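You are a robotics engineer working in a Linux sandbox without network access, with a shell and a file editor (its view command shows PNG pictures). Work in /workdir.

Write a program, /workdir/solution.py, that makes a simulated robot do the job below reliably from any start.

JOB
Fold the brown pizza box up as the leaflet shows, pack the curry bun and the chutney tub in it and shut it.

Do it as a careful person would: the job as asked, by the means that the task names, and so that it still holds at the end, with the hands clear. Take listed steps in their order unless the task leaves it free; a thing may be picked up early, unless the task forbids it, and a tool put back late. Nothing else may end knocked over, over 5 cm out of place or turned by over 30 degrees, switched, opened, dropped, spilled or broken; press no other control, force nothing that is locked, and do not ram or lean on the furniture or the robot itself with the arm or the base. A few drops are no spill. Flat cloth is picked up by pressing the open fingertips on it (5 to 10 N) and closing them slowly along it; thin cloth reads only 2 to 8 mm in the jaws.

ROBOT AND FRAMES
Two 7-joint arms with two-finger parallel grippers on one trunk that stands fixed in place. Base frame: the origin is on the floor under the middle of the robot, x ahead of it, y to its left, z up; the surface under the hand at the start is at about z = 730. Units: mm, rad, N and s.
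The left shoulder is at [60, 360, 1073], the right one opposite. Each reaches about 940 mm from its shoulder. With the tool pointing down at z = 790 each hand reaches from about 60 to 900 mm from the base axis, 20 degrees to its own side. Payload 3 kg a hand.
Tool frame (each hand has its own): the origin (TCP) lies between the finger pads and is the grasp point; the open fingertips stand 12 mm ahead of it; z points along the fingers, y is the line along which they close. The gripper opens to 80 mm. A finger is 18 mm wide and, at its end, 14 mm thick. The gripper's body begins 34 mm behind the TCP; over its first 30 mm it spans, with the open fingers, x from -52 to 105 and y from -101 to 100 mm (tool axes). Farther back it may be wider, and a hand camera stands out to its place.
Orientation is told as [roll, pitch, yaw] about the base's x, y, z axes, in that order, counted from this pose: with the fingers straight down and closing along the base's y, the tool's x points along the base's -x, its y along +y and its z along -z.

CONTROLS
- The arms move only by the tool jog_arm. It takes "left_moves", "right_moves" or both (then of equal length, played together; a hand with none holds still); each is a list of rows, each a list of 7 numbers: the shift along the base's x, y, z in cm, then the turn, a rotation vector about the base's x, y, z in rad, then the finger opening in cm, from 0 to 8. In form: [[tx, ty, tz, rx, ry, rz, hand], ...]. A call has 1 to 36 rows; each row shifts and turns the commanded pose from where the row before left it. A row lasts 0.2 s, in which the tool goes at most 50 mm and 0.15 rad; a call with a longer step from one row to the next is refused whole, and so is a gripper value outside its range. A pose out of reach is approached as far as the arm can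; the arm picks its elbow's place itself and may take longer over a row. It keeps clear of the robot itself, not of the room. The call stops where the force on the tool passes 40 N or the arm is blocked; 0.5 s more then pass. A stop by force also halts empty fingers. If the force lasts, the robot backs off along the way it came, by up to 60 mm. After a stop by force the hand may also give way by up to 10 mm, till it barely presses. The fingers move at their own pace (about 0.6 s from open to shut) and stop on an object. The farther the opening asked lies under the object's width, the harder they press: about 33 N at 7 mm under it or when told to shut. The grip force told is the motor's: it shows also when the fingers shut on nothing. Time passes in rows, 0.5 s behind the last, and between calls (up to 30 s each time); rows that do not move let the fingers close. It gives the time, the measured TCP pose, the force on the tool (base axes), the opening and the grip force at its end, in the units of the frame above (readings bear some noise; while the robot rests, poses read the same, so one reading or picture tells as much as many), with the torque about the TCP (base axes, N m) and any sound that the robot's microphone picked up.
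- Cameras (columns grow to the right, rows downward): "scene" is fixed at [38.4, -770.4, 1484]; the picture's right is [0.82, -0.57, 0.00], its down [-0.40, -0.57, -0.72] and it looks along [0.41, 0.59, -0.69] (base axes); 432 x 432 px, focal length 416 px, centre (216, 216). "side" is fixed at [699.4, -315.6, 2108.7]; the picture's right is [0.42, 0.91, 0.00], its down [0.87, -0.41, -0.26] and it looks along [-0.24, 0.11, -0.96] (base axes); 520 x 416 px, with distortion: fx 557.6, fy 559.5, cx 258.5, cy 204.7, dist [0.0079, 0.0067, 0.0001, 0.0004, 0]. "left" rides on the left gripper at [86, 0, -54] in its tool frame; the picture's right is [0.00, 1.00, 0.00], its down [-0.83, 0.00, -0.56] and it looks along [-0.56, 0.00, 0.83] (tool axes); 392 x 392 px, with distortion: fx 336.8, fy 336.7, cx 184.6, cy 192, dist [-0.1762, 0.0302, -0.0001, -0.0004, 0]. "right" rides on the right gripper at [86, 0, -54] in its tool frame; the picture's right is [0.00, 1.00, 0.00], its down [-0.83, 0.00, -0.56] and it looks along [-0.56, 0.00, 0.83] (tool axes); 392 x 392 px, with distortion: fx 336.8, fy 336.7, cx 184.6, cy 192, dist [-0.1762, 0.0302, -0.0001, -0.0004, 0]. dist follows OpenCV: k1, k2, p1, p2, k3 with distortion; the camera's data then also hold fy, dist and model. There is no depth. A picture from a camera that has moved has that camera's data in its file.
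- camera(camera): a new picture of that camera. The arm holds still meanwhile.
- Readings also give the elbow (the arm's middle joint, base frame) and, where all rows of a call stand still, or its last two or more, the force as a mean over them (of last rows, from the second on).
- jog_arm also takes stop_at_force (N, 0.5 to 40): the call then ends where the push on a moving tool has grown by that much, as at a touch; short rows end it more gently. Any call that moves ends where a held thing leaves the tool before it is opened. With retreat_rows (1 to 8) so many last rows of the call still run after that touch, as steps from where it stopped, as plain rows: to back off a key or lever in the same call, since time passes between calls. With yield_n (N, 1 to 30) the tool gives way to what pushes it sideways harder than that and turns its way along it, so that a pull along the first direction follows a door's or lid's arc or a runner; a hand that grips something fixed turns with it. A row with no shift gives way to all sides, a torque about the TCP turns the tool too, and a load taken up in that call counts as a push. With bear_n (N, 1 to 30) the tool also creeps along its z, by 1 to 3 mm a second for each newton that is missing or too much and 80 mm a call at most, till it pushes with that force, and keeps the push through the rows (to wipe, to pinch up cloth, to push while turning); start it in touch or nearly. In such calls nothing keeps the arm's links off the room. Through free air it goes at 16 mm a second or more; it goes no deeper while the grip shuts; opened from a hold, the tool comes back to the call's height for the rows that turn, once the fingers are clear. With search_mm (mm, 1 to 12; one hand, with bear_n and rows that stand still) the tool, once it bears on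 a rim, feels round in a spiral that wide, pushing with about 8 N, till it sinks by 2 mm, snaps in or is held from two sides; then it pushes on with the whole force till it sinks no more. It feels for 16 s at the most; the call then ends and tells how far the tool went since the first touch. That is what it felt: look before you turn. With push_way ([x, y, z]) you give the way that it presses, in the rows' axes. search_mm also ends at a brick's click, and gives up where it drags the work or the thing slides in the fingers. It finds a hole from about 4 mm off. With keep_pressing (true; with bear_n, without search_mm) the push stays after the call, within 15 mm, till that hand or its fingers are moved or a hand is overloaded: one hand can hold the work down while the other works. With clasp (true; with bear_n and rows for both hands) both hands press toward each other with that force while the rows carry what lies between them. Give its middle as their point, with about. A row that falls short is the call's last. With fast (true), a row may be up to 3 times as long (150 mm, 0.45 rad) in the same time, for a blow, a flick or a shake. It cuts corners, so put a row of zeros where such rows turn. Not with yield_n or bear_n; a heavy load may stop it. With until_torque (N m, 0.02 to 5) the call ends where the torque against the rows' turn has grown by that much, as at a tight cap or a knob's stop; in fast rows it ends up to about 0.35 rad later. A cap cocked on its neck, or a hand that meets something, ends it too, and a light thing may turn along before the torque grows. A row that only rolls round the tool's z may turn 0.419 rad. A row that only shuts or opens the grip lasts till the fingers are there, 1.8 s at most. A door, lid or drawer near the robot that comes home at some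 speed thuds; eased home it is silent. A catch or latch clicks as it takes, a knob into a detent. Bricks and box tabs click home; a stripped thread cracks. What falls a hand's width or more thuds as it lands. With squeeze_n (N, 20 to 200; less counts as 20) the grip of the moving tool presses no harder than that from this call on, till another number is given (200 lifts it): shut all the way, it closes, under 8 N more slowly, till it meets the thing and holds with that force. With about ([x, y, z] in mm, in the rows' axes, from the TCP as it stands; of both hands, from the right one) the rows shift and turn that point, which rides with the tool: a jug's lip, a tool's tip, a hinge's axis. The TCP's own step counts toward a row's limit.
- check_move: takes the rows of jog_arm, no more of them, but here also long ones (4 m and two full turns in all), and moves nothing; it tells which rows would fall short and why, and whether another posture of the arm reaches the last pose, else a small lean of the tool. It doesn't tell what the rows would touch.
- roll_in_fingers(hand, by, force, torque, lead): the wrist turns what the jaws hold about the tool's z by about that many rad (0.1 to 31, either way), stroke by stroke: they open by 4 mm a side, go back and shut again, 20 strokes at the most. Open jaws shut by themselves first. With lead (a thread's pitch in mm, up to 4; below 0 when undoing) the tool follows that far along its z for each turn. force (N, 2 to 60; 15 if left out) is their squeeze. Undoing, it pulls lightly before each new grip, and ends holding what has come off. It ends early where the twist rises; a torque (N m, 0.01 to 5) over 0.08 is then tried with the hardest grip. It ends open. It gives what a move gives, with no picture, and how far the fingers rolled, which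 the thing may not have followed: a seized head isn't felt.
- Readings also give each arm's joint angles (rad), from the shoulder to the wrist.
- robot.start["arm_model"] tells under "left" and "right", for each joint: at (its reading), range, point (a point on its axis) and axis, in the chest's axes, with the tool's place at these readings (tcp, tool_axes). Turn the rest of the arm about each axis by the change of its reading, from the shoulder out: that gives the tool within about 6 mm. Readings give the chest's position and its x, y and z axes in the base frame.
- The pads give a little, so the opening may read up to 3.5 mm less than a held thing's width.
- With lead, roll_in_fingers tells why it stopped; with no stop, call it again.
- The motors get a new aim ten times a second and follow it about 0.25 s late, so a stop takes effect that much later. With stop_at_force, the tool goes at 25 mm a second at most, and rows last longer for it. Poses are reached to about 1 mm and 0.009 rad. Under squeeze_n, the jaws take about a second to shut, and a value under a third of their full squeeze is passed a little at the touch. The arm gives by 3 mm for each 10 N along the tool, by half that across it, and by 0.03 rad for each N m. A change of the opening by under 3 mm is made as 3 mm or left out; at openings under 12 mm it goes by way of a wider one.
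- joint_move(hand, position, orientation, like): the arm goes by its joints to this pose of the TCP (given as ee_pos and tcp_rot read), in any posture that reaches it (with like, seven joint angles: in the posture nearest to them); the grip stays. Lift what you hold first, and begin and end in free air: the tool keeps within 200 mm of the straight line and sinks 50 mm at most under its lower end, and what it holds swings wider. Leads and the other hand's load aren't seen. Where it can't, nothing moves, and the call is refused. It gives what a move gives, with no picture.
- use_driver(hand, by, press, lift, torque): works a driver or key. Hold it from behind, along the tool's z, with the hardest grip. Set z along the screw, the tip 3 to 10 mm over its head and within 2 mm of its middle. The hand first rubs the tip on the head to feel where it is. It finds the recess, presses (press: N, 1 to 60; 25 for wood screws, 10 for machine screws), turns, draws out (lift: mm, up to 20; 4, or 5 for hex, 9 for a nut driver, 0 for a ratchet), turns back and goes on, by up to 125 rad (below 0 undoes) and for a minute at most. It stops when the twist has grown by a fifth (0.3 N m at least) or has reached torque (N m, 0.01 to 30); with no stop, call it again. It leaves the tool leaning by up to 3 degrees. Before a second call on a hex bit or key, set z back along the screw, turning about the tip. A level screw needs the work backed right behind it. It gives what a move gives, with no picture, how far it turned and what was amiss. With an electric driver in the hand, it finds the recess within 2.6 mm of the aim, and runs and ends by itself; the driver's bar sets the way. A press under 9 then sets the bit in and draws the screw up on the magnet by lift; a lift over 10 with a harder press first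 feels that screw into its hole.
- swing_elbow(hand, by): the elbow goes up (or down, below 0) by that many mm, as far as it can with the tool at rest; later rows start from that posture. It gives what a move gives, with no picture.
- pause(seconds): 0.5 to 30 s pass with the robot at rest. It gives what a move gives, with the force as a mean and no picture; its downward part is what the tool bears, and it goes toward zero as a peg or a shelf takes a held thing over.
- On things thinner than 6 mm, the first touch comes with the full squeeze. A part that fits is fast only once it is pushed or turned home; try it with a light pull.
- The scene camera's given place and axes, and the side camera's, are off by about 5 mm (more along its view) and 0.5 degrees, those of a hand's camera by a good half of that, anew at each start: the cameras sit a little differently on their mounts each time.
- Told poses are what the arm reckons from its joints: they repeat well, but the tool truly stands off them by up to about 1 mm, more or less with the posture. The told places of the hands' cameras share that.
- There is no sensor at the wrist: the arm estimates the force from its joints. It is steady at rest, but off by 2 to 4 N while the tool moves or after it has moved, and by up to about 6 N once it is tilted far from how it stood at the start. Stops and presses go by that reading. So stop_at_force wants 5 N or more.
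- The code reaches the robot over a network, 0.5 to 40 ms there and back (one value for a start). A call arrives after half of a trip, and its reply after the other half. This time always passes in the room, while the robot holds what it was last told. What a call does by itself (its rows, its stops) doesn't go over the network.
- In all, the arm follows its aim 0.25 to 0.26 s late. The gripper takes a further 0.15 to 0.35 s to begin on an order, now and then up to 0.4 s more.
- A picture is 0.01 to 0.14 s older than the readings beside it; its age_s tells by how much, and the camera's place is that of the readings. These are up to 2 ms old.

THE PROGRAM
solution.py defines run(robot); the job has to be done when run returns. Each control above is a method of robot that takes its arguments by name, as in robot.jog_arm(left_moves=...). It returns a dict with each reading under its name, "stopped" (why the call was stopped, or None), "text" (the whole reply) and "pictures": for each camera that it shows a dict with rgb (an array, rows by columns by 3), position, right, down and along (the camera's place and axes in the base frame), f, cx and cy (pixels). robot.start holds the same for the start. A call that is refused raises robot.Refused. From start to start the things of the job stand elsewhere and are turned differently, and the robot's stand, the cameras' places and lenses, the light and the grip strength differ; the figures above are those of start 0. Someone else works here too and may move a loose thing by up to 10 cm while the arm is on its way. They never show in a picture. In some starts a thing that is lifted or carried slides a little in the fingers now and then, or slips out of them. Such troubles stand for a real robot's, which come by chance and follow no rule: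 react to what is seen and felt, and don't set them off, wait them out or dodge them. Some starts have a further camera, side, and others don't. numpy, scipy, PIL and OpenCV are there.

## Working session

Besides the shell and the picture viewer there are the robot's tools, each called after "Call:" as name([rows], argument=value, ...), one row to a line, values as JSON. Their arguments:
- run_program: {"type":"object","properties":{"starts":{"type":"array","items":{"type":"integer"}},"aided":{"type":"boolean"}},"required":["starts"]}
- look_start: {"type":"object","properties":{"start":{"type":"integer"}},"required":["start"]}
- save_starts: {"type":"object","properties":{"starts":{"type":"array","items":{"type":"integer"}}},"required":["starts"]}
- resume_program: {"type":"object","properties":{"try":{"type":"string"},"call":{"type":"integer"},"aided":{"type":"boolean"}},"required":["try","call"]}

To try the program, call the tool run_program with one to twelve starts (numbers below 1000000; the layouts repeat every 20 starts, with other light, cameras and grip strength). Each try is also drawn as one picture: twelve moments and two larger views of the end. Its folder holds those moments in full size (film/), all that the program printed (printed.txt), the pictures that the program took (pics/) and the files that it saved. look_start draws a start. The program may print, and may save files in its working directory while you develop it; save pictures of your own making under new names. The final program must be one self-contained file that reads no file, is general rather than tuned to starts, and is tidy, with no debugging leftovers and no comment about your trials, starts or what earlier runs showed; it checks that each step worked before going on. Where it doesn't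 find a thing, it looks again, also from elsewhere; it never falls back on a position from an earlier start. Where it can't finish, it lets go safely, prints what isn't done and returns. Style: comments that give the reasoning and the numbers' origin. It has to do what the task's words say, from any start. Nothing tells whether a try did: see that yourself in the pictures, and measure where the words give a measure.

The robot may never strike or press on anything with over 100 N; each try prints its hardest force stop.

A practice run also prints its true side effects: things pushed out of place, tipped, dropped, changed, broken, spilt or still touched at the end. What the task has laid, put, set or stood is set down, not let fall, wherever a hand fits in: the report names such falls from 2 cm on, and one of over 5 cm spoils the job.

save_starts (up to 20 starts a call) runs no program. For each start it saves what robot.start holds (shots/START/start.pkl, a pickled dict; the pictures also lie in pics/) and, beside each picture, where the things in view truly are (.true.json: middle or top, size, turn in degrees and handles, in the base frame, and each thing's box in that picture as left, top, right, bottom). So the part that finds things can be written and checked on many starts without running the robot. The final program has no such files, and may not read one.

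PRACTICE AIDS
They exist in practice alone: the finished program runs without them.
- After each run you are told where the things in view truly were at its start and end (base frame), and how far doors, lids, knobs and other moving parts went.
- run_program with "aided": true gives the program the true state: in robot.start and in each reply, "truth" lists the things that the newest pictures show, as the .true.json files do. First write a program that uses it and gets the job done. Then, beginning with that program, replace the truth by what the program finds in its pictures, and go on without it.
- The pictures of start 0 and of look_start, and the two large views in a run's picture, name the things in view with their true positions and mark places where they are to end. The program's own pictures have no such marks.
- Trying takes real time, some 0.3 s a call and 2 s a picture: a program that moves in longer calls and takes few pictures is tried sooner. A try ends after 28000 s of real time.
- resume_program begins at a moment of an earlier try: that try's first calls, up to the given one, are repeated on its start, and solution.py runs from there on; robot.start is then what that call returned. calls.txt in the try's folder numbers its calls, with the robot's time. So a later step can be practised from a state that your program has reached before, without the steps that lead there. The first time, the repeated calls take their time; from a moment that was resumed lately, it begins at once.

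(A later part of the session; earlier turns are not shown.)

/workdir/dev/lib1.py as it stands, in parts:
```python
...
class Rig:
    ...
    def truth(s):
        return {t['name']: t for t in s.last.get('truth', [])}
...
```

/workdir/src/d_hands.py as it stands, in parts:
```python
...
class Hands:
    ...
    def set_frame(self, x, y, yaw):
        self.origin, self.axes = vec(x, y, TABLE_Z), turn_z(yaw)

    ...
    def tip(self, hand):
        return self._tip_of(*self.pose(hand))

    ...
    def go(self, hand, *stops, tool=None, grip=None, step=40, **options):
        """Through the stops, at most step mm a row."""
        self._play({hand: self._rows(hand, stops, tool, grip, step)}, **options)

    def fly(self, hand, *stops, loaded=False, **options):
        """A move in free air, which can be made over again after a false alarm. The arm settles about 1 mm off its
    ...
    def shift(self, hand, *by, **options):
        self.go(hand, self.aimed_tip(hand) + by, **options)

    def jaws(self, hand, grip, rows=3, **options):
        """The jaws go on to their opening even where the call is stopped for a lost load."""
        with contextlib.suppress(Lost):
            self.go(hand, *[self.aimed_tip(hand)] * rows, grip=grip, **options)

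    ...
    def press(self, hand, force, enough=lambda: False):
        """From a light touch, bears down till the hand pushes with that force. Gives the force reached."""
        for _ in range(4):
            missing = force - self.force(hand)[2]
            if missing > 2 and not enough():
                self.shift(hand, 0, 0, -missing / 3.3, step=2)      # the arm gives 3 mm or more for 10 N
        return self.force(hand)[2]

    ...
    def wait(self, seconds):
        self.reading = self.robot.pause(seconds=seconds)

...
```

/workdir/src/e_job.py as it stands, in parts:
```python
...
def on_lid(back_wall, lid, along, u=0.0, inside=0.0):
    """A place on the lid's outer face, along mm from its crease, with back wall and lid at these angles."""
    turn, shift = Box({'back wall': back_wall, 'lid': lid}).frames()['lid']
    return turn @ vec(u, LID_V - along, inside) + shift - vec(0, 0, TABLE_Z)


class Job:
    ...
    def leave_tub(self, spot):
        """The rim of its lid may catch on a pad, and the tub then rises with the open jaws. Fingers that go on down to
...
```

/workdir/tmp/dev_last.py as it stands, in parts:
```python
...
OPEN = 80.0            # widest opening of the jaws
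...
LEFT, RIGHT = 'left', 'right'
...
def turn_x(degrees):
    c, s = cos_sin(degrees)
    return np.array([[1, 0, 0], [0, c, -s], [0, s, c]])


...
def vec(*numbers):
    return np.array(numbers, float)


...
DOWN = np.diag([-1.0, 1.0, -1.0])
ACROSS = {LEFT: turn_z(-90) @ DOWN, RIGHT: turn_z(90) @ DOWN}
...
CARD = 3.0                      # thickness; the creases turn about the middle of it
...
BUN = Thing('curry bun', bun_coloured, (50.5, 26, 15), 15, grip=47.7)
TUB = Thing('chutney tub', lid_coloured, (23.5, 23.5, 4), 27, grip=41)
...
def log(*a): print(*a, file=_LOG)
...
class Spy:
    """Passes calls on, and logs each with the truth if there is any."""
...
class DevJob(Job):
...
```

View /workdir/tmp/leaf.png

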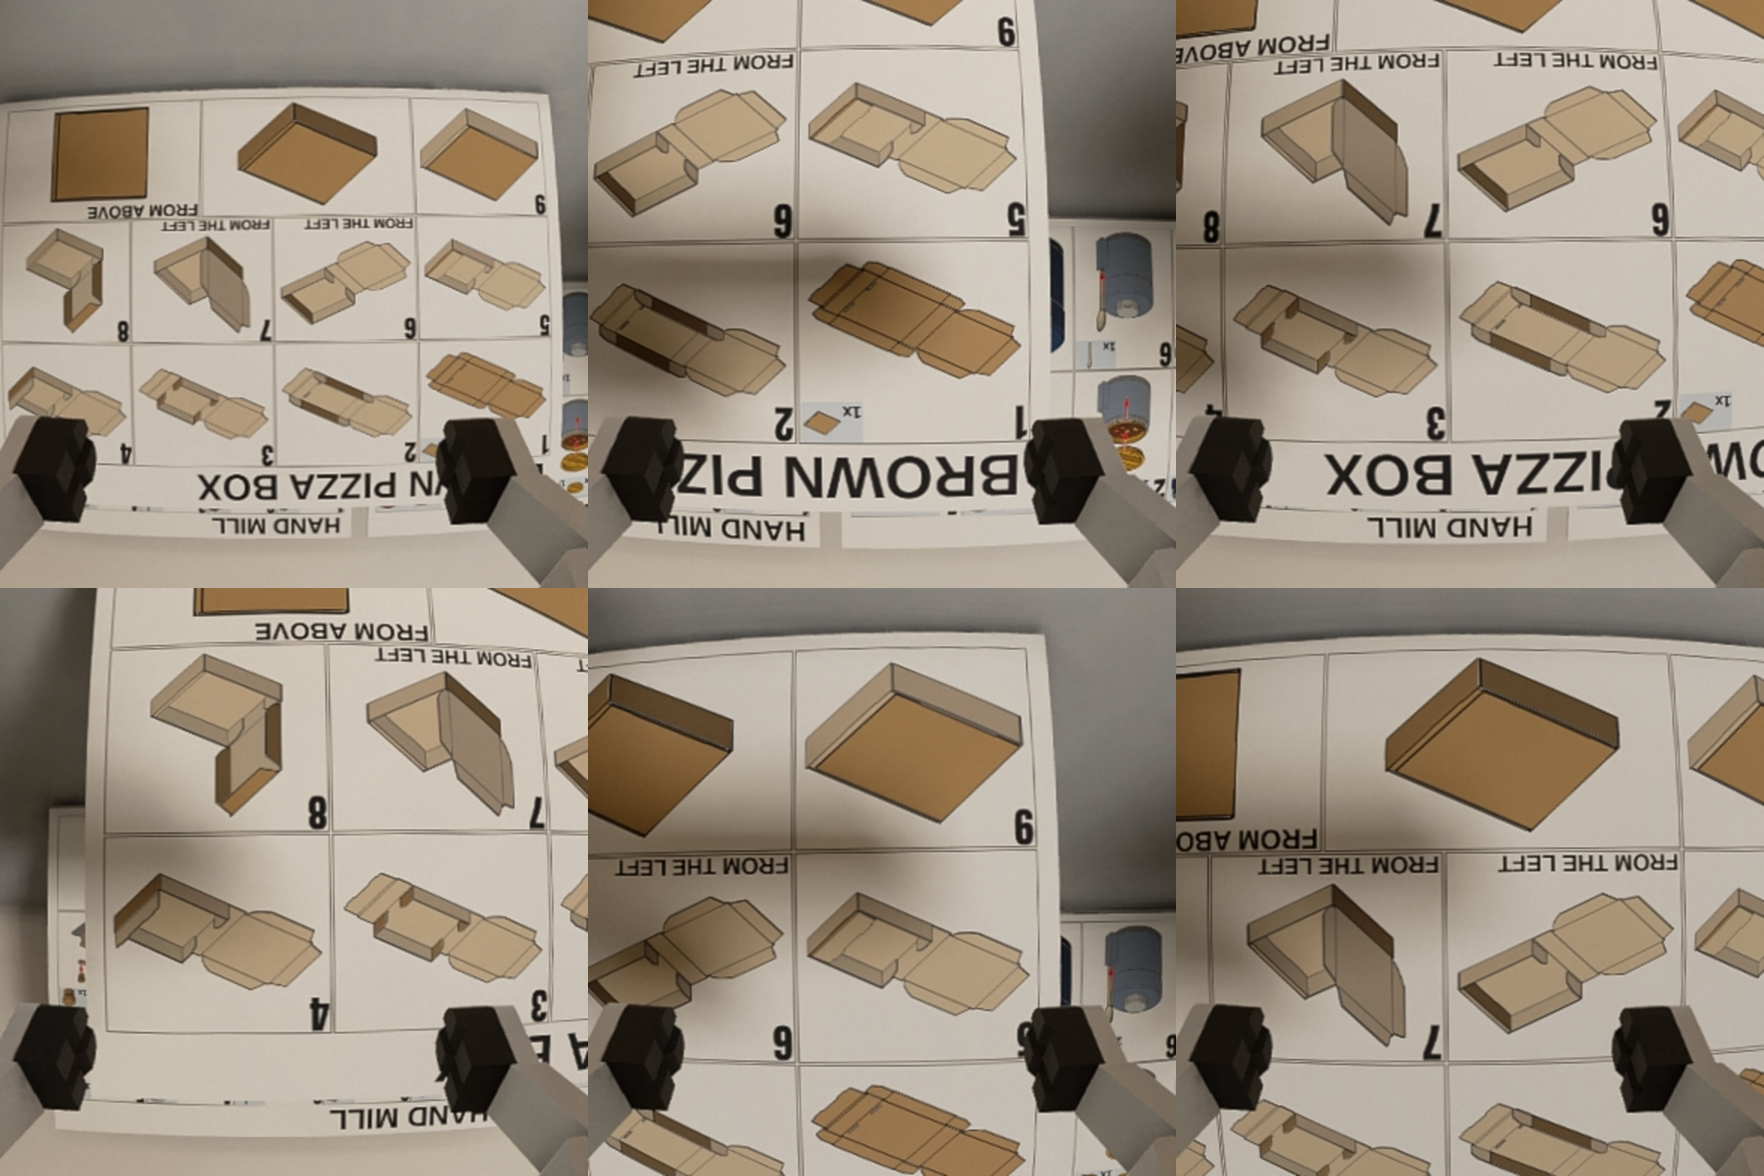

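```bash
cd /workdir; for r in 101_start109 104_start109 106_start119 107_start119 108_start119 109_start109; do echo == $r; ls runs/$r | tr '\n' ' '; echo; head -3 runs/$r/calls.txt | cut -c1-200; wc -l runs/$r/calls.txt; head -5 runs/$r/log.txt | cut -c1-200; tail -2 runs/$r/log.txt | cut -c1-200; done; cat runs/108_start119/log.txt | grep -E '^==|fit' | cut -c1-200; tail -30 runs/108_start119/solution.py
```

```text
== 101_start109
calls.txt film film.png jaws.txt log.txt pics printed.txt solution.py 
1 1.7 s jog_arm
2 1.7 s camera
3 1.8 s camera
406 runs/101_start109/calls.txt
[1]  L(481.1 -80.6 9.9) F(1 -0 2) Ls=88 Rs=89 Lfe=90 Rfe=90 Lbe=96 Rbe=97 fw=89 wt=80 iw=99 bw=42 fl=69 box<441 -74 731 0/0> bun<416 -77 748 -179/0> tub<481 -90 748 -75/0>
[2] move L(481.3 -80.5 22.3) F(0 0 0) tub<481 -91 758 -75/6>
[3] move L(481.4 -81.5 9.4) F(1 -0 5) tub<481 -90 748 -75/3>
[4] move L(481.5 -81.5 9.3) F(0 -0 7)
[5] move L(481.1 -80.1 3.9) F(1 0 1) tub<481 -90 747 -75/0>
[6] move L(481.2 -80.5 3.6) F(1 -0 2)
[7] move L(480.7 -80.1 22.7) F(0 0 0) tub<481 -88 747 -78/0>
== 104_start109
calls.txt film film.png log.txt pics printed.txt shots.pkl solution.py 
1 1.7 s jog_arm
2 1.7 s camera
3 1.8 s camera
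399 runs/104_start109/calls.txt
[1]  L(481.1 -80.6 9.9) F(0 -1 2) Ls=88 Rs=89 Rfe=90 Lbe=96 Rbe=97 wt=80 iw=99 bw=42 Lw=90 Rw=97 fl=69 box<441 -74 731 0/0> bun<416 -77 748 -179/0> tub<481 -90 748 -75/0>
[2] leave_tub L(481.6 -80.5 3.4) F(0 1 5)
[3] leave_tub L(481.1 -80.1 3.7) F(0 1 4)
[4] picture cam left
[5] leave_tub L(481.3 -79.8 22.8) F(0 -0 -0)
[7]  L(481.1 -79.9 32.5) F(-0 0 0)
real time 17 s
== 106_start119
calls.txt film film.png fits.pkl log.txt pics printed.txt shots.pkl solution.py state_draw_the_blank_clear_of_the_board.pkl state_find_the_blank.pkl state_fold_the_far_side_up.pkl state_fold_the_near_side_up.pkl state_move_the_blank_to_free_room.pkl 
1 1.9 s jog_arm
2 2.0 s camera
3 2.0 s camera
110 runs/106_start119/calls.txt
== find the blank t=0 elbows [array([ 186.,  318., 1371.]), array([  90., -353., 1398.])]
[1] survey L(429.8 299.6 319.3) F(-1 -2 -1) R(429.7 -89.9 319.6) F(1 -2 -1) box<424 -155 731 28/0> bun<517 104 757 -110/0> tub<414 142 756 -110/0> board<480 118 736 -110/0>
[2] picture cam left
[3] picture cam right
[4] survey L(429.6 60.3 320.6) F(-2 -1 -0) R(429.1 -370.2 320.1) F(2 -2 -2)
    fit 0.95 0.3s err(-1.7 1.4 -0.3) Ls 67/71
real time 457 s
== 107_start119
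calls.txt film film.png log.txt pics printed.txt solution.py 
1 1.9 s jog_arm
2 2.0 s camera
3 2.0 s camera
139 runs/107_start119/calls.txt
left [440.0, -26.7, 912.3] [-0.002, 0.002, -1.571] [79.0, 171.9, 1339.1] [-1.278, -0.459, 2.056, 2.21, 0.579, 0.798, -1.176] [-0.6, 0.0, 0.9]
right [440.4, -249.6, 744.7] [0.0, 0.004, 1.571] [269.1, -527.0, 1260.0] [2.215, -0.791, -2.206, 2.524, -1.459, 0.618, -0.3] [-3.8, -6.1, 27.6]
extra swing -26.337445847800012
[439.0, -198.0, 731.0] -180.0
tips [  1.  171.3 170.3] [  1.4 -51.6   2.7]
[81.2 71.9 90.7] [-0.4 -0.6  0.5] [-4.  -6.7 31.4] [149.0, 85.0, 1225.2] None []
[93.9 53.4 73.9] [-0.9  0.  -0.6] [ 0.  -0.2 -1.5] [213.0, 118.0, 1231.0] stopped in row 1 (right hand): the force on the tool passed its limit at 40 N (the readings are from after the stop) (hand on 
== 108_start119
calls.txt film film.png log.txt pics printed.txt solution.py state_far_side.pkl 
1 1.9 s jog_arm
2 2.0 s camera
3 2.0 s camera
164 runs/108_start119/calls.txt
[1]  cam left Rs=67 box<439 -198 732 0/0> bun<517 104 757 -110/0> tub<414 142 756 -110/0>
[2]  cam right
swings -125.02600954107515 229.18193742624433 True
== far side t=185 elbows [array([  80.,  144., 1317.]), array([  17., -588., 1303.])]
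[3] go_home L(440.2 -86.2 200.0) F(-0 -0 1) R(440.5 -497.0 200.7) F(1 -1 -0) ELBOW -583
[41]  R(480.3 -369.8 249.1) F(1 -0 2)
[42]  R(559.9 -167.0 219.9) F(0 -1 1) leaf<762 -167 863 -89/0>
== 109_start109
calls.txt film film.png log.txt pics printed.txt solution.py 
1 1.7 s jog_arm
2 1.7 s camera
3 1.8 s camera
398 runs/109_start109/calls.txt
[1]  L(481.1 -80.6 9.9) F(0 -1 2) Ls=88 Rs=89 Rfe=90 Lbe=96 Rbe=97 wt=80 iw=99 bw=42 Lw=90 Rw=97 fl=69 box<441 -74 731 0/0> bun<416 -77 748 -179/0> tub<481 -90 748 -75/0>
[2] leave_tub L(481.6 -80.5 3.4) F(0 1 5)
[3] leave_tub L(481.1 -80.1 3.7) F(0 1 4)
[4] picture cam left
[5] leave_tub L(481.3 -79.8 22.8) F(0 -0 -0)
[6] picture cam left
[7]  L(8.5 59.8 43.5) F(2 -0 2) bw=35 box<438 -72 731 0/0> bun<410 -72 748 -179/0> tub<477 -86 747 -76/0> board<485 153 736 -74/0> STOP stopped in row 27 (left hand): the force on the tool passed its 
== far side t=185 elbows [array([  80.,  144., 1317.]), array([  17., -588., 1303.])]
    fit 0.81 0.2s err(-2.1 2.1 -0.2) Rs 61/67
    fit 0.96 0.2s err(-1.5 2.7 0.2) Ls 10/7 Rs 60/67
    fit 0.89 0.3s err(-2.5 4.2 -0.3) Ls 69/72 Rs 60/67
        s.stop = bool(UNTIL and UNTIL in name)
        return ok
def run(robot):
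    global STATE
    if robot.start['time'] < 1: STATE = None
    spy = Spy(robot); job = DevJob(spy); spy.hands = job.hands; job.skip = bool(STATE); job.stop = False; spy.fits = []
    if TRIES: job.TRIES = TRIES
    if STATE:
        spy.n = STATE['n']; spy.seen = STATE['spy']; job.box = Box(STATE['box']); job.held = STATE['held']; job.last_seen = {t: STATE['seen'][t.name] for t in (BUN, TUB)}
        job.hands.__dict__.update(STATE["hands"]); job.hands.reading = STATE['reading']; job.__dict__.update(STATE['extra'])
        for h, c in STATE['cams'].items(): job.cameras[h].__dict__.update(c)
    try: job.work()
    except Exception: log(_tb.format_exc()); raise
    finally:
        spy.dump(); _pickle.dump(spy.fits, open('fits.pkl', 'wb'))

def run(robot):
    spy = Spy(robot); job = DevJob(spy); spy.hands = H = job.hands; spy.fits = []; job.skip = False; job.stop = False
    for c in ('left', 'right'):
        job.cameras[c].gains = np.ones(3)
        spy.camera(camera=c)
    job.believe(job.true_box().but({k: 0.0 for k in PANELS if k != ('side', NEAR)}))
    job.room = np.zeros((0, 2)), 280
    log('swings', H.elbow_swing(LEFT), H.elbow_swing(RIGHT), H.cramped())
    job.attempt('far side', lambda: job.fold_side(FAR))
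    log('swings', H.elbow_swing(LEFT), H.elbow_swing(RIGHT), H.cramped())
    job.release(); job.go_home(); H.set_frame(0, 0, 0)
    H.fly(RIGHT, (480, -370, 250)); H.fly(LEFT, (470, 60, 250))
    H.fly(RIGHT, (480, -370, 250), tool=DOWN); H.fly(RIGHT, (560, -167, 220), tool=turn_y(-30) @ DOWN)
    robot.camera(camera='right'); robot.camera(camera='scene')
```

```bash
cd /workdir && ls -d runs/09[0-9]* | tr '\n' ' '; d=$(ls -d runs/096_start61*); awk '/== bring the lid/,/== pack the curry/' $d/log.txt | cut -c1-190 | head -150
```

```text
runs/090_start12 runs/090_start16 runs/091_start26 runs/092_start21 runs/092_start22 runs/092_start23 runs/092_start25 runs/092_start27 runs/092_start28 runs/092_start29 runs/092_start31 runs/092_start34 runs/092_start37 runs/092_start40 runs/092_start58 runs/093_start12 runs/093_start16 runs/093_start7 runs/094_start32 runs/094_start36 runs/094_start43 runs/094_start44 runs/094_start45 runs/094_start47 runs/094_start50 runs/094_start51 runs/094_start53 runs/094_start55 runs/094_start59 runs/094_start78 runs/095_start41 runs/095_start42 runs/095_start46 runs/095_start48 runs/095_start54 runs/095_start56 runs/095_start60 runs/095_start63 runs/095_start64 runs/095_start67 runs/095_start75 runs/095_start98 runs/096_start49 runs/096_start52 runs/096_start57 runs/096_start61 runs/096_start65 runs/096_start70 runs/096_start71 runs/096_start74 runs/096_start79 runs/096_start83 runs/096_start84 runs/096_start95 runs/097_start0 runs/097_start53 runs/097_start61 runs/098_start53 runs/098_start57 runs/098_start61 runs/099_start57 == bring the lid within reach t=392 elbows [array([ 143.,  114., 1271.]), array([ 210., -520., 1315.])]
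== fold the near wing t=392 elbows [array([ 143.,  114., 1271.]), array([ 210., -520., 1315.])]
[218] release L(-0.7 66.1 10.0) F(1 -0 -1)
[219] rise L(-1.3 66.9 74.3) F(1 2 1)
[220] look_from L(0.2 169.7 169.4) F(-1 -1 1) R(0.4 -271.1 90.5) F(-0 1 -0)
[221] picture cam right
[222] picture cam left
    fit 0.94 0.6s err(0.9 0.4 0.1) Lbe 105/97 Rbe 117/99
[223] hold R(8.0 -272.5 10.7) F(1 1 0)
[224] hold R(10.2 -271.5 3.3) F(1 -0 5)
[225] press R(10.3 -271.6 3.1) F(-2 -3 24)
[226] press R(10.3 -271.6 3.0) F(-3 -4 30)
[227] descend L(-81.1 -161.8 10.2) F(0 1 0) R(10.3 -271.6 3.0) F(-3 -4 30)
[228] drag_up L(-78.3 -161.4 2.3) F(1 2 5) R(10.4 -271.6 3.0) F(-3 -4 30)
[229] drag_up L(-72.0 -162.4 1.6) F(-10 8 8) R(10.4 -271.5 3.0) F(-2 -4 29)
[230] drag_up L(-70.7 -163.0 1.7) F(-14 12 9) R(11.5 -272.1 2.9) F(1 -4 28)
[231] drag_up L(-70.2 -163.3 1.8) F(-16 13 10) R(12.0 -272.4 2.9) F(3 -5 28)
[232] drag_up L(-63.4 -163.6 17.8) F(-15 11 -2) R(14.1 -273.2 3.0) F(9 -5 27) Rw=31 box<451 -38 732 1/0>
[233] drag_up L(-81.9 -160.1 37.5) F(0 -2 0) R(14.1 -273.2 3.0) F(8 -5 27) Rw=9
[234] rise L(-82.0 -160.8 75.2) F(1 -0 -1) R(14.0 -273.1 3.0) F(8 -5 27)
[235] look_from L(-0.5 -99.7 170.5) F(2 0 0) R(14.0 -273.2 3.0) F(7 -5 28)
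[236] picture cam left
    fit 0.84 0.5s err(3.5 3.4 -0.2) Lbe 105/97 Rbe 117/98 Rw 11/9
[237] descend L(-84.1 -174.0 9.3) F(1 1 1) R(7.6 -273.9 3.0) F(7 -4 28)
[238] bend L(-19.1 -177.5 14.1) F(-10 2 14) R(7.9 -273.7 3.0) F(10 -4 26) Rw=160 box<453 -37 732 0/0>
[239] wait L(-19.1 -177.1 13.4) F(-10 2 13) R(8.0 -273.6 3.0) F(10 -3 26)
[240] bend L(-74.6 -174.0 68.1) F(1 -0 -1) R(7.9 -273.5 3.0) F(9 -3 27) Rw=97
[241] look_from L(-75.4 -100.2 170.3) F(2 -1 -0) R(7.8 -273.3 2.8) F(8 -3 28)
[242] picture cam left
    fit 0.79 0.6s err(0.4 1.6 1.3) Lbe 105/97 Rbe 117/98 Rw 86/97
== fold the far wing t=450 elbows [array([  65.,  148., 1321.]), array([ 238., -578., 1238.])]
[243] release R(1.7 -272.2 6.6) F(1 1 -0) box<449 -36 732 1/0>
[244] rise R(2.0 -272.1 75.0) F(1 0 0)
[245] look_from L(0.7 170.2 169.8) F(1 0 1) R(0.5 -271.4 90.6) F(1 1 -1)
[246] picture cam right
[247] picture cam left
    fit 0.90 0.5s err(1.3 0.5 -0.3) Lbe 105/97 Rbe 115/98
[248] hold R(-9.5 -272.7 11.3) F(-1 1 0)
[249] hold R(-8.2 -271.7 3.2) F(-3 -0 7)
[250] press R(-8.2 -271.7 3.0) F(-5 -3 26)
[251] press R(-8.1 -271.6 2.9) F(-6 -3 29)
[252] descend L(79.3 -161.4 11.0) F(1 -1 3) R(-8.1 -271.6 2.9) F(-6 -3 30) leaf<745 -171 863 -91/0>
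[253] drag_up L(78.8 -161.1 1.6) F(1 -0 3) R(-8.0 -271.6 2.9) F(-5 -3 28)
[254] drag_up L(70.3 -163.1 1.4) F(6 4 4) R(-8.0 -271.5 2.9) F(-5 -3 28)
[255] drag_up L(69.9 -163.4 1.3) F(13 3 3) R(-8.0 -271.5 2.9) F(-5 -3 29)
[256] drag_up L(69.8 -163.6 1.4) F(17 4 2) R(-8.1 -271.5 2.9) F(-6 -3 29)
[257] drag_up L(62.0 -162.6 19.0) F(15 11 -1) R(-9.7 -271.9 2.9) F(-9 -5 30) Lw=34 box<444 -36 732 1/0>
[258] drag_up L(81.7 -160.8 37.1) F(1 0 0) R(-9.7 -271.9 2.9) F(-9 -5 30) Lw=11
[259] rise L(82.7 -160.8 75.7) F(1 -0 -0) R(-9.6 -271.9 2.9) F(-8 -4 28)
[260] look_from L(0.7 -100.0 168.9) F(1 -2 -1) R(-9.5 -271.8 2.9) F(-8 -4 29)
[261] picture cam left
    fit 0.65 0.4s err(0.3 -2.9 1.2) Lbe 104/96 Rbe 114/98 Lw 2/11 Rw 89/97
[262] descend L(79.6 -161.0 11.3) F(1 1 2) R(-10.8 -268.2 2.9) F(-8 -3 30)
[263] drag_up L(78.8 -160.9 1.6) F(-0 2 6) R(-10.8 -268.1 2.9) F(-7 -3 29)
[264] drag_up L(70.0 -162.4 1.5) F(5 6 7) R(-10.7 -268.1 2.9) F(-7 -3 29)
[265] drag_up L(69.4 -162.9 1.5) F(10 8 6) R(-10.7 -268.1 2.9) F(-8 -3 29)
[266] drag_up L(69.2 -163.2 1.4) F(14 7 4) R(-10.7 -268.1 2.9) F(-8 -3 29)
[267] drag_up L(60.6 -163.2 18.4) F(13 9 1) R(-10.7 -268.1 2.9) F(-8 -4 29) Lw=46
[268] drag_up L(81.7 -161.3 36.2) F(0 -1 -1) R(-10.7 -268.2 2.9) F(-8 -4 29) Lw=19
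[269] rise L(82.2 -160.3 74.1) F(1 0 -1) R(-10.6 -268.1 2.9) F(-7 -3 28)
[270] look_from L(-0.0 -100.0 170.4) F(0 0 -1) R(-10.6 -268.1 2.9) F(-6 -3 27)
[271] picture cam left
    fit 0.67 0.4s err(-2.2 2.0 1.2) Lbe 104/96 Rbe 114/98 Lw 14/19
[272] descend L(84.3 -174.9 10.4) F(-0 2 1) R(-8.6 -273.2 2.9) F(-7 -3 28)
[273] bend L(20.1 -175.0 14.6) F(8 0 12) R(-8.6 -273.1 2.8) F(-7 -3 28) Lw=154
[274] wait L(19.9 -174.8 13.3) F(7 0 10) R(-8.6 -272.9 2.9) F(-7 -2 28) Lw=157
[275] bend L(74.2 -173.7 66.8) F(1 -1 -1) R(-8.6 -273.0 2.9) F(-7 -3 29) Lw=94
[276] look_from L(74.0 -99.8 169.4) F(0 0 -0) R(-8.5 -272.9 2.9) F(-6 -3 28)
[277] picture cam left
    fit 0.85 0.7s err(-2.1 -2.2 1.2) Lbe 104/96 Rbe 114/98 Lw 97/94
== fold the flap t=522 elbows [array([ 306.,  266., 1267.]), array([ 232., -576., 1247.])]
[278] release R(-8.3 -268.9 7.3) F(-1 1 -0)
[279] rise R(-8.0 -269.2 75.3) F(2 1 0)
[280] look_from L(2.4 -185.0 89.9) F(1 2 0) R(-0.4 -374.3 169.6) F(2 2 1)
[281] limit_swing R(-0.5 -374.5 169.9) F(1 1 1)
[282] picture cam left
[283] picture cam right
    fit 0.89 0.4s err(0.6 0.3 0.4) Lbe 104/96 Rbe 114/98
[284] hold L(-2.3 -185.2 13.3) F(0 -1 0)
[285] hold L(0.6 -185.1 2.9) F(1 2 5)
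[286] press L(0.9 -185.4 2.7) F(-2 7 19) box<446 -36 731 1/0>
[287] press L(0.9 -185.5 2.7) F(-3 9 23)
[288] press L(1.2 -186.0 2.5) F(-3 9 27)
[289] descend L(1.4 -186.3 2.5) F(-3 8 28) R(-6.0 -343.7 10.6) F(1 1 1)
[290] drag_up L(1.4 -186.4 2.5) F(-3 8 27) R(-5.8 -343.3 2.5) F(-0 -1 5)
[291] drag_up L(1.5 -186.5 2.5) F(-3 8 27) R(-5.1 -337.9 2.5) F(-2 -15 8)
[292] drag_up L(1.6 -186.1 2.5) F(-3 9 27) R(-4.8 -337.5 2.3) F(-1 -18 8)
[293] drag_up L(1.6 -186.0 2.5) F(-3 10 27) R(-4.6 -337.2 2.3) F(-0 -20 8)
[294] drag_up L(1.9 -185.8 2.3) F(-2 9 27) R(-5.7 -318.6 23.3) F(-0 -0 2) fl=15
[295] drag_up L(1.9 -185.9 2.3) F(-2 8 27) R(-6.3 -347.4 37.2) F(1 0 2)
[296] rise L(1.9 -186.0 2.3) F(-1 7 25) R(-6.2 -348.0 74.8) F(-0 0 0)
[297] look_from L(2.0 -186.2 2.3) F(-2 9 27) R(0.5 -379.3 170.4) F(0 -0 -0)
[298] picture cam right
    fit 0.94 0.3s err(2.2 -1.6 0.2) Lbe 104/96 Rbe 114/98 fl 15/15
[299] descend L(0.1 -183.3 2.3) F(-3 8 27) R(0.4 -357.9 8.4) F(-0 0 0)
[300] bend L(0.1 -183.3 2.3) F(-2 7 26) R(-0.5 -294.9 16.0) F(-1 -2 3) fl=141
[301] bend L(0.2 -183.4 2.3) F(-1 5 25) R(-0.7 -348.4 65.0) F(0 1 -1) fl=71
[302] release L(-2.3 -181.4 3.5) F(2 -0 0)
[303] rise L(-1.6 -181.8 74.9) F(1 -1 -1)
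[304] look_from L(-0.6 169.7 169.5) F(1 -1 1) R(74.8 -380.2 170.0) F(1 2 0)
[305] picture cam right
[306] picture cam left
    fit 0.79 1.3s err(1.9 0.6 0.3) Lbe 103/96 Rbe 113/98 Lw 87/94 fl 51/71
== raise back wall and lid t=562 elbows [array([ 156.,  373., 1385.]), array([ 144., -480., 1365.])]
[307] look_from L(0.6 56.0 90.0) F(2 -1 0) R(0.6 -299.5 169.6) F(1 -0 0)
[308] limit_swing R(0.3 -299.1 169.6) F(1 0 0)
[309] picture cam left
[310] picture cam right
    fit 0.76 0.6s err(1.5 1.2 0.4) Lbe 103/96 Rbe 112/98 fl 51/71
[311] hold L(-0.3 55.1 11.8) F(1 0 0)
[312] hold L(-0.2 55.3 2.8) F(0 0 4)
[313] press L(-0.2 55.3 2.7) F(-2 2 14)
[314] press L(-0.2 55.3 2.7) F(-2 3 16)
[315] raise_lid L(0.0 55.1 2.7) F(-2 2 16) R(81.2 -274.5 63.8) F(-1 1 1)
[316] raise_lid L(0.0 55.0 2.7) F(-3 3 18) R(82.3 -262.1 13.2) F(-1 0 1)
[317] raise_lid L(0.4 54.9 2.9) F(-1 1 16) R(82.3 -261.3 13.4) F(-0 1 1) g2.9/18.6N Lw=90
[318] raise_lid L(0.6 53.7 3.0) F(-1 -0 17) R(82.4 -244.1 77.8) F(3 4 2) g2.9/18.6N lid=5 box<446 -38 731 1/0>
[319] raise_lid R(82.7 -244.7 76.7) F(1 1 1) lid=-1 STOP stopped in row 1 (left hand): the force on the tool passed its limit at 40 N (the readings are from after the 
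!! raise back wall and lid Failed('stopped in row 1 (left hand): the force on the tool passed its limit at 40 N (the readings are from after the stop); the commanded pose is now the measured
[320] open_up R(82.1 -245.4 76.9) F(1 1 1)
[321] lift L(0.8 52.3 59.8) F(0 2 -0) R(81.3 -246.3 76.9) F(1 2 0)
[322] lift L(0.8 152.9 119.9) F(1 -1 -1) R(81.2 -246.2 120.1) F(1 1 2) bw=17
[323] go_home L(443.8 118.3 199.9) F(2 1 -0) R(533.4 -279.0 200.0) F(2 1 0)
[324] go_home L(456.8 88.9 200.1) F(1 -0 0) R(507.0 -324.5 200.7) F(1 1 -0)
[325] go_home L(469.8 60.4 199.3) F(-0 1 0) R(479.4 -369.7 199.7) F(1 2 -0)
[326] take_posture L(470.5 59.5 200.4) F(1 1 0)
[327] take_posture R(479.9 -369.4 199.9) F(0 1 1)
[328] take_posture R(479.8 -369.5 199.8) F(1 0 1)
[329] limit_swing R(480.0 -369.7 199.7) F(0 0 0)
[330] find_again L(-0.5 151.0 239.3) F(1 1 1) R(0.1 -229.4 240.8) F(-0 2 2)
[331] picture cam left
[332] picture cam right
    fit 0.88 0.7s err(1.6 1.4 0.5) Lbe 103/96 Rbe 112/98 fl 51/71
[333] look_from L(-0.1 55.3 90.4) F(2 -1 -0) R(-0.5 -300.6 169.3) F(1 0 0)
[334] picture cam left
[335] picture cam right
    fit 0.89 0.6s err(1.2 1.7 0.5) Rbe 111/98 fl 43/71
[336] hold L(-0.0 54.2 12.4) F(1 -1 -0)
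[337] hold L(0.3 55.3 3.0) F(-0 1 8)
[338] press L(0.4 55.2 2.9) F(-2 4 14)
[339] raise_lid L(0.7 54.8 2.8) F(-1 3 14) R(0.2 -342.5 38.5) F(-1 2 0)
[340] raise_lid L(0.9 54.6 2.8) F(1 2 13) R(0.5 -65.8 195.7) F(-1 0 0) bw=91 lid=12
[341] wait L(1.0 54.3 2.8) F(1 1 12)
[342] raise_lid L(1.0 54.2 2.8) F(2 2 12) R(0.4 -308.3 171.5) F(-1 1 1) bw=42 lid=0
[343] release L(0.0 54.9 11.4) F(2 -1 -2)
[344] rise L(0.2 55.7 73.8) F(3 1 1)
[345] look_from L(-0.9 170.1 170.5) F(-1 -1 1) R(-0.3 -321.3 199.6) F(-0 2 0)
[346] picture cam right
[347] picture cam left
    fit 0.78 1.1s err(1.5 1.0 0.6) Rbe 111/98 bw 43/42 Lw 84/90 Rw 90/97 fl 51/71
```

```bash
cd /workdir && cat > tmp/probe_t.py <<'E'

def run(robot):
    spy = Spy(robot); job = DevJob(spy); spy.hands = H = job.hands; spy.fits = []; job.skip = False; job.stop = False
    H.grip[LEFT] = 41
    for c in ('left', 'right'):
        job.cameras[c].gains = np.ones(3)
    def state(tag):
        spy.camera(camera='scene'); b = spy.truth['brown pizza box']
        log('   ', tag, [spy.truth['brown pizza box ' + k]['now'] for k in ('back wall', 'lid')], b['centre'], b['yaw'], b['tilt'])
    def frame():
        b = spy.truth['brown pizza box']; H.set_frame(*b['centre'][:2], (b['yaw'] + 360) % 360 - 180)
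    def at(a, up=0): return on_lid(a, 0, 137, 0, CARD + up), turn_x(-0.3 * a) @ ACROSS[RIGHT]
    def lay(tag, dwell=0):
        frame()
        H.fly(RIGHT, at(42, 70), at(42, 10), grip=OPEN)
        H.go(RIGHT, *[at(a) for a in range(40, -1, -5)], step=10)
        state(tag + ' down')
        if dwell: H.wait(dwell); state(tag + ' down after dwell')
        H.go(RIGHT, *[at(a) for a in range(5, 45, 5)], at(42, 70), step=15)
        state(tag + ' up')
    H.jaws(LEFT, 62, rows=4)
    job.leave_tub(vec(*H.tip(LEFT)[:2], CARD))
    H.shift(LEFT, 0, 0, 80); H.fly(LEFT, (480, 150, 150)); state('start')
    lay('loaded')
    for name, thing, to in (('chutney tub', TUB, (545, 170)), ('curry bun', BUN, (440, 140))):
        t = spy.truth[name]; H.set_frame(*t['centre'][:2], 0)
        tool = DOWN if thing is TUB else ACROSS[LEFT]
        H.fly(LEFT, (0, 0, 100), tool=tool, grip=62); H.go(LEFT, (0, 0, 8), step=10)
        H.jaws(LEFT, 56, squeeze_n=20); H.jaws(LEFT, thing.grip); H.wait(1)
        H.fly(LEFT, (0, 0, 90), step=15); H.set_frame(*to, 0); H.fly(LEFT, (0, 0, 90), (0, 0, 18), step=20)
        H.jaws(LEFT, OPEN); H.fly(LEFT, (0, 0, 120))
    state('emptied')
    lay('empty', 10)
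    frame(); H.fly(LEFT, (0, 55, 90), (0, 55, 12), tool=ACROSS[LEFT], grip=OPEN); H.go(LEFT, (0, 55, 4.5), (0, 55, 1), step=2.5); H.press(LEFT, 16)
    lay('held', 30)
    lay('held', 30)
    H.shift(LEFT, 0, 0, 14, step=7); H.fly(LEFT, (0, 55, 90), (0, 200, 170))
    lay('empty again')
E
./mk extra=tmp/probe_t.py
```

```text
(no output)
```

Call:
resume_program(try="100_start109", call=391, aided=true)

```text
start 109: the program ran to its end; ended at 910 s after 64 calls; force stops 0; side effects: none; picture: runs/110_start109/film.png
truly, at the start (base frame, mm): brown pizza box middle [463.0, -157.0, 731.0], turned 177.0 degrees; curry bun middle [523.0, 164.0, 757.0], turned -74.0 degrees; brown pizza box inside top [463.0, -158.0, 733.0], turned 177.0 degrees; chutney tub middle [418.0, 134.0, 756.0], turned -74.0 degrees; serving board middle [485.0, 153.0, 736.0], turned -74.0 degrees; pizza box leaflet middle [732.0, -244.0, 863.0], turned -98.0 degrees; brown pizza box inner wall middle [472.0, 6.0, 731.0], turned to 0.0 degrees (shut 90.0, open 0.0); brown pizza box wall top middle [470.0, -19.0, 731.0], turned to 0.0 degrees (shut 90.0, open 0.0); brown pizza box left back ear middle [565.0, -275.0, 731.0], turned to 0.0 degrees (shut 90.0, open 0.0); brown pizza box left side middle [571.0, -162.0, 731.0], turned to 0.0 degrees (shut 90.0, open 0.0); brown pizza box front wall middle [469.0, -44.0, 731.0], turned to -0.0 degrees (shut 90.0, open 0.0); brown pizza box back wall middle [457.0, -270.0, 731.0], turned to -0.0 degrees (shut 90.0, open 0.0); brown pizza box left front ear middle [577.0, -47.0, 731.0], turned to -0.0 degrees (shut 90.0, open 0.0); brown pizza box left lid wing middle [550.0, -386.0, 731.0], turned to 0.0 degrees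 (shut 90.0, open 0.0); brown pizza box right front ear middle [361.0, -36.0, 731.0], turned to -0.0 degrees (shut 90.0, open 0.0); brown pizza box lid middle [452.0, -378.0, 731.0], turned to 0.0 degrees (shut 90.0, open 0.0)
truly, at the end (base frame, mm): brown pizza box middle [441.0, -75.0, 731.0], turned -180.0 degrees; curry bun middle [440.0, 139.0, 757.0], turned -179.0 degrees; brown pizza box inside top [441.0, -77.0, 733.0], turned -180.0 degrees; chutney tub middle [546.0, 170.0, 756.0], turned -76.0 degrees; brown pizza box wall top middle [441.0, 14.0, 775.0], turned to 79.6 degrees (shut 90.0, open 0.0); serving board middle [485.0, 153.0, 736.0], turned -74.0 degrees; brown pizza box lid middle [443.0, -296.0, 732.0], turned to -0.9 degrees (shut 90.0, open 0.0); brown pizza box right lid wing middle [363.0, -300.0, 748.0], turned to 96.8 degrees (shut 90.0, open 0.0); brown pizza box left lid wing middle [525.0, -298.0, 748.0], turned to 90.3 degrees (shut 90.0, open 0.0); brown pizza box inner wall middle [441.0, 10.0, 755.0], turned to 99.3 degrees (shut 90.0, open 0.0); brown pizza box back wall middle [442.0, -188.0, 732.0], turned to 0.7 degrees (shut 90.0, open 0.0); brown pizza box right back ear middle [379.0, -160.0, 754.0], turned to 97.2 degrees (shut 90.0, open 0.0); brown pizza box left back ear middle [505.0, -160.0, 754.0], turned to 96.0 degrees (shut 90.0, open 0.0); brown pizza box left front ear middle [501.0, 14.0, 754.0], turned to 89.5 degrees (shut 90.0, open 0.0); brown pizza box right front ear middle [381.0, 13.0, 754.0], turned to 89.5 degrees (shut 90.0, open 0.0); brown pizza box lid flap middle [444.0, -389.0, 748.0], turned to 69.0 degrees (shut 90.0, open 0.0)
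truly, parts that move: brown pizza box inner wall turns from 90 (shut) to 0 (open) degrees: 0 at the start, 0 to 99.4 on the way, 99.3 at the end; brown pizza box wall top turns from 90 (shut) to 0 (open) degrees: 0 at the start, 0 to 79.6 on the way, 79.6 at the end; brown pizza box left back ear turns from 90 (shut) to 0 (open) degrees: 0 at the start, 0 to 96.1 on the way, 96 at the end; brown pizza box left side turns from 90 (shut) to 0 (open) degrees: 0 at the start, 0 to 88.5 on the way, 88.5 at the end; brown pizza box front wall turns from 90 (shut) to 0 (open) degrees: -0 at the start, -0 to -0 on the way, -0 at the end; brown pizza box back wall turns from 90 (shut) to 0 (open) degrees: -0 at the start, -0 to 41.9 on the way, 0.7 at the end; brown pizza box left front ear turns from 90 (shut) to 0 (open) degrees: -0 at the start, -0 to 89.5 on the way, 89.5 at the end; brown pizza box left lid wing turns from 90 (shut) to 0 (open) degrees: 0 at the start, 0 to 90.4 on the way, 90.3 at the end
```

```bash
cd /workdir && ./mk final; cut -c1-170 runs/110_start109/log.txt
```

```text
[1]  L(481.1 -80.6 9.9) F(0 -1 2) Ls=88 Rs=89 Rfe=90 Lbe=96 Rbe=97 wt=80 iw=99 bw=42 Lw=90 Rw=97 fl=69 box<441 -74 731 0/0> bun<416 -77 748 -179/0> tub<481 -90 748 -75/0>
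[2] leave_tub L(481.6 -80.5 3.4) F(0 1 5)
[3] leave_tub L(481.1 -80.1 3.7) F(0 1 4)
[4] picture cam left
[5] leave_tub L(481.3 -79.8 22.8) F(0 -0 -0)
[6] picture cam left
[7]  L(480.5 -80.1 101.8) F(-0 -0 0)
[8]  L(479.4 150.0 149.8) F(1 -0 1) board<485 153 736 -74/0>
[9] state cam scene
    start [41.5, -0.3] [441.0, -74.0, 731.0] -180.0 0
[10] lay R(0.0 -216.9 131.5) F(1 2 -0)
[11] lay R(0.4 -271.6 3.4) F(1 -1 4) bw=1
[12] state cam scene
    loaded down [1.2, -1.5] [441.0, -74.0, 731.0] -180.0 0
[13] lay R(0.4 -178.6 174.5) F(1 -0 -0) bw=5
[14] state cam scene
    loaded up [4.8, -1.5] [441.0, -74.0, 731.0] -180.0 0
[15]  L(-0.3 -0.1 99.9) F(1 -0 1)
[16]  L(-0.2 0.0 7.6) F(2 -0 2)
[17]  L(-0.2 0.0 7.6) F(2 -0 2)
[18]  L(-0.3 0.0 7.6) F(2 -0 2) g42.2/20.3N
[19] wait
[20]  L(0.1 -0.4 90.5) F(1 0 -0) g42.2/20.0N tub<481 -90 830 -76/0>
[21]  L(-0.3 0.7 17.4) F(-0 -0 1) g42.2/20.9N tub<545 171 757 -76/0>
[22]  L(0.3 0.2 18.0) F(0 0 0)
[23]  L(0.7 -0.6 120.1) F(2 0 0)
[24]  L(0.0 -0.1 100.6) F(1 -0 1)
[25]  L(-0.1 0.1 8.4) F(0 0 2)
[26]  L(-0.1 0.2 8.3) F(0 0 2)
[27]  L(-0.1 0.2 8.5) F(0 0 2) g47.0/2.2N STOP stopped in row 3 (left hand): the held thing left the tool; the commanded pose is now the measured one
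[28] wait
[29]  L(0.0 0.4 90.0) F(2 0 -1) g47.0/1.7N bun<416 -78 829 -179/0>
[30]  L(-0.2 -0.7 17.6) F(1 -2 -0) g47.0/2.0N bun<440 139 757 -179/1>
[31]  L(-0.1 -0.7 17.6) F(2 -1 0)
[32]  L(0.3 1.1 120.0) F(1 0 0)
[33] state cam scene
    emptied [4.8, -1.5] [441.0, -74.0, 731.0] -180.0 0
[34] lay R(-0.1 -218.1 131.0) F(2 1 -1)
[35] lay R(0.5 -270.5 3.6) F(-1 0 4) box<441 -75 739 0/5>
[36] state cam scene
    empty down [4.9, -0.2] [441.0, -75.0, 739.0] -180.0 5
[37] wait
[38] state cam scene
    empty down after dwell [4.9, -0.2] [441.0, -75.0, 739.0] -180.0 5
[39] lay R(-0.3 -176.9 174.9) F(1 -1 -2) box<441 -74 731 0/0>
[40] state cam scene
    empty up [5.0, -1.4] [441.0, -74.0, 731.0] -180.0 0
[41]  L(-0.6 53.9 12.7) F(0 -1 2)
[42]  L(0.5 55.1 3.5) F(-0 2 9)
[43] press L(0.5 55.1 3.5) F(-1 4 14)
[44] lay L(0.6 55.1 3.5) F(-2 4 14) R(-0.3 -218.0 130.4) F(2 0 0)
[45] lay L(0.7 54.9 3.5) F(0 3 14) R(0.1 -270.3 3.6) F(-1 0 2) bw=1
[46] state cam scene
    held down [0.8, -1.0] [442.0, -75.0, 731.0] -180.0 0
[47] wait L(0.7 54.6 3.5) F(1 1 13)
[48] state cam scene
    held down after dwell [0.8, -1.0] [442.0, -75.0, 731.0] -180.0 0
[49] lay L(0.7 54.6 3.5) F(1 1 14) R(-0.2 -177.2 175.7) F(1 0 -1)
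[50] state cam scene
    held up [0.8, -1.0] [442.0, -75.0, 731.0] -180.0 0
[51] lay L(-0.3 55.6 3.5) F(1 1 14) R(0.2 -216.8 130.8) F(0 1 -0)
[52] lay L(-0.3 55.6 3.5) F(1 1 13) R(-0.1 -271.5 3.7) F(0 -1 1)
[53] state cam scene
    held down [0.7, -0.8] [442.0, -75.0, 731.0] -180.0 0
[54] wait L(-0.1 55.4 3.3) F(1 1 13)
[55] state cam scene
    held down after dwell [0.5, -0.6] [442.0, -75.0, 731.0] -180.0 0
[56] lay L(-0.1 55.4 3.3) F(-0 -0 13) R(-0.4 -178.2 176.1) F(1 -1 -2)
[57] state cam scene
    held up [0.5, -0.7] [442.0, -75.0, 731.0] -180.0 0
[58]  L(-0.7 57.4 12.5) F(1 0 1)
[59]  L(-0.4 200.0 169.1) F(1 -1 0)
[60] lay R(-0.3 -218.3 131.0) F(1 2 -0)
[61] lay R(-0.1 -270.9 3.4) F(1 1 4)
[62] state cam scene
    empty again down [0.7, -0.6] [441.0, -75.0, 732.0] -180.0 0
[63] lay R(0.7 -177.8 175.5) F(2 -1 -2)
[64] state cam scene
    empty again up [0.7, -0.9] [441.0, -75.0, 731.0] -180.0 0
```

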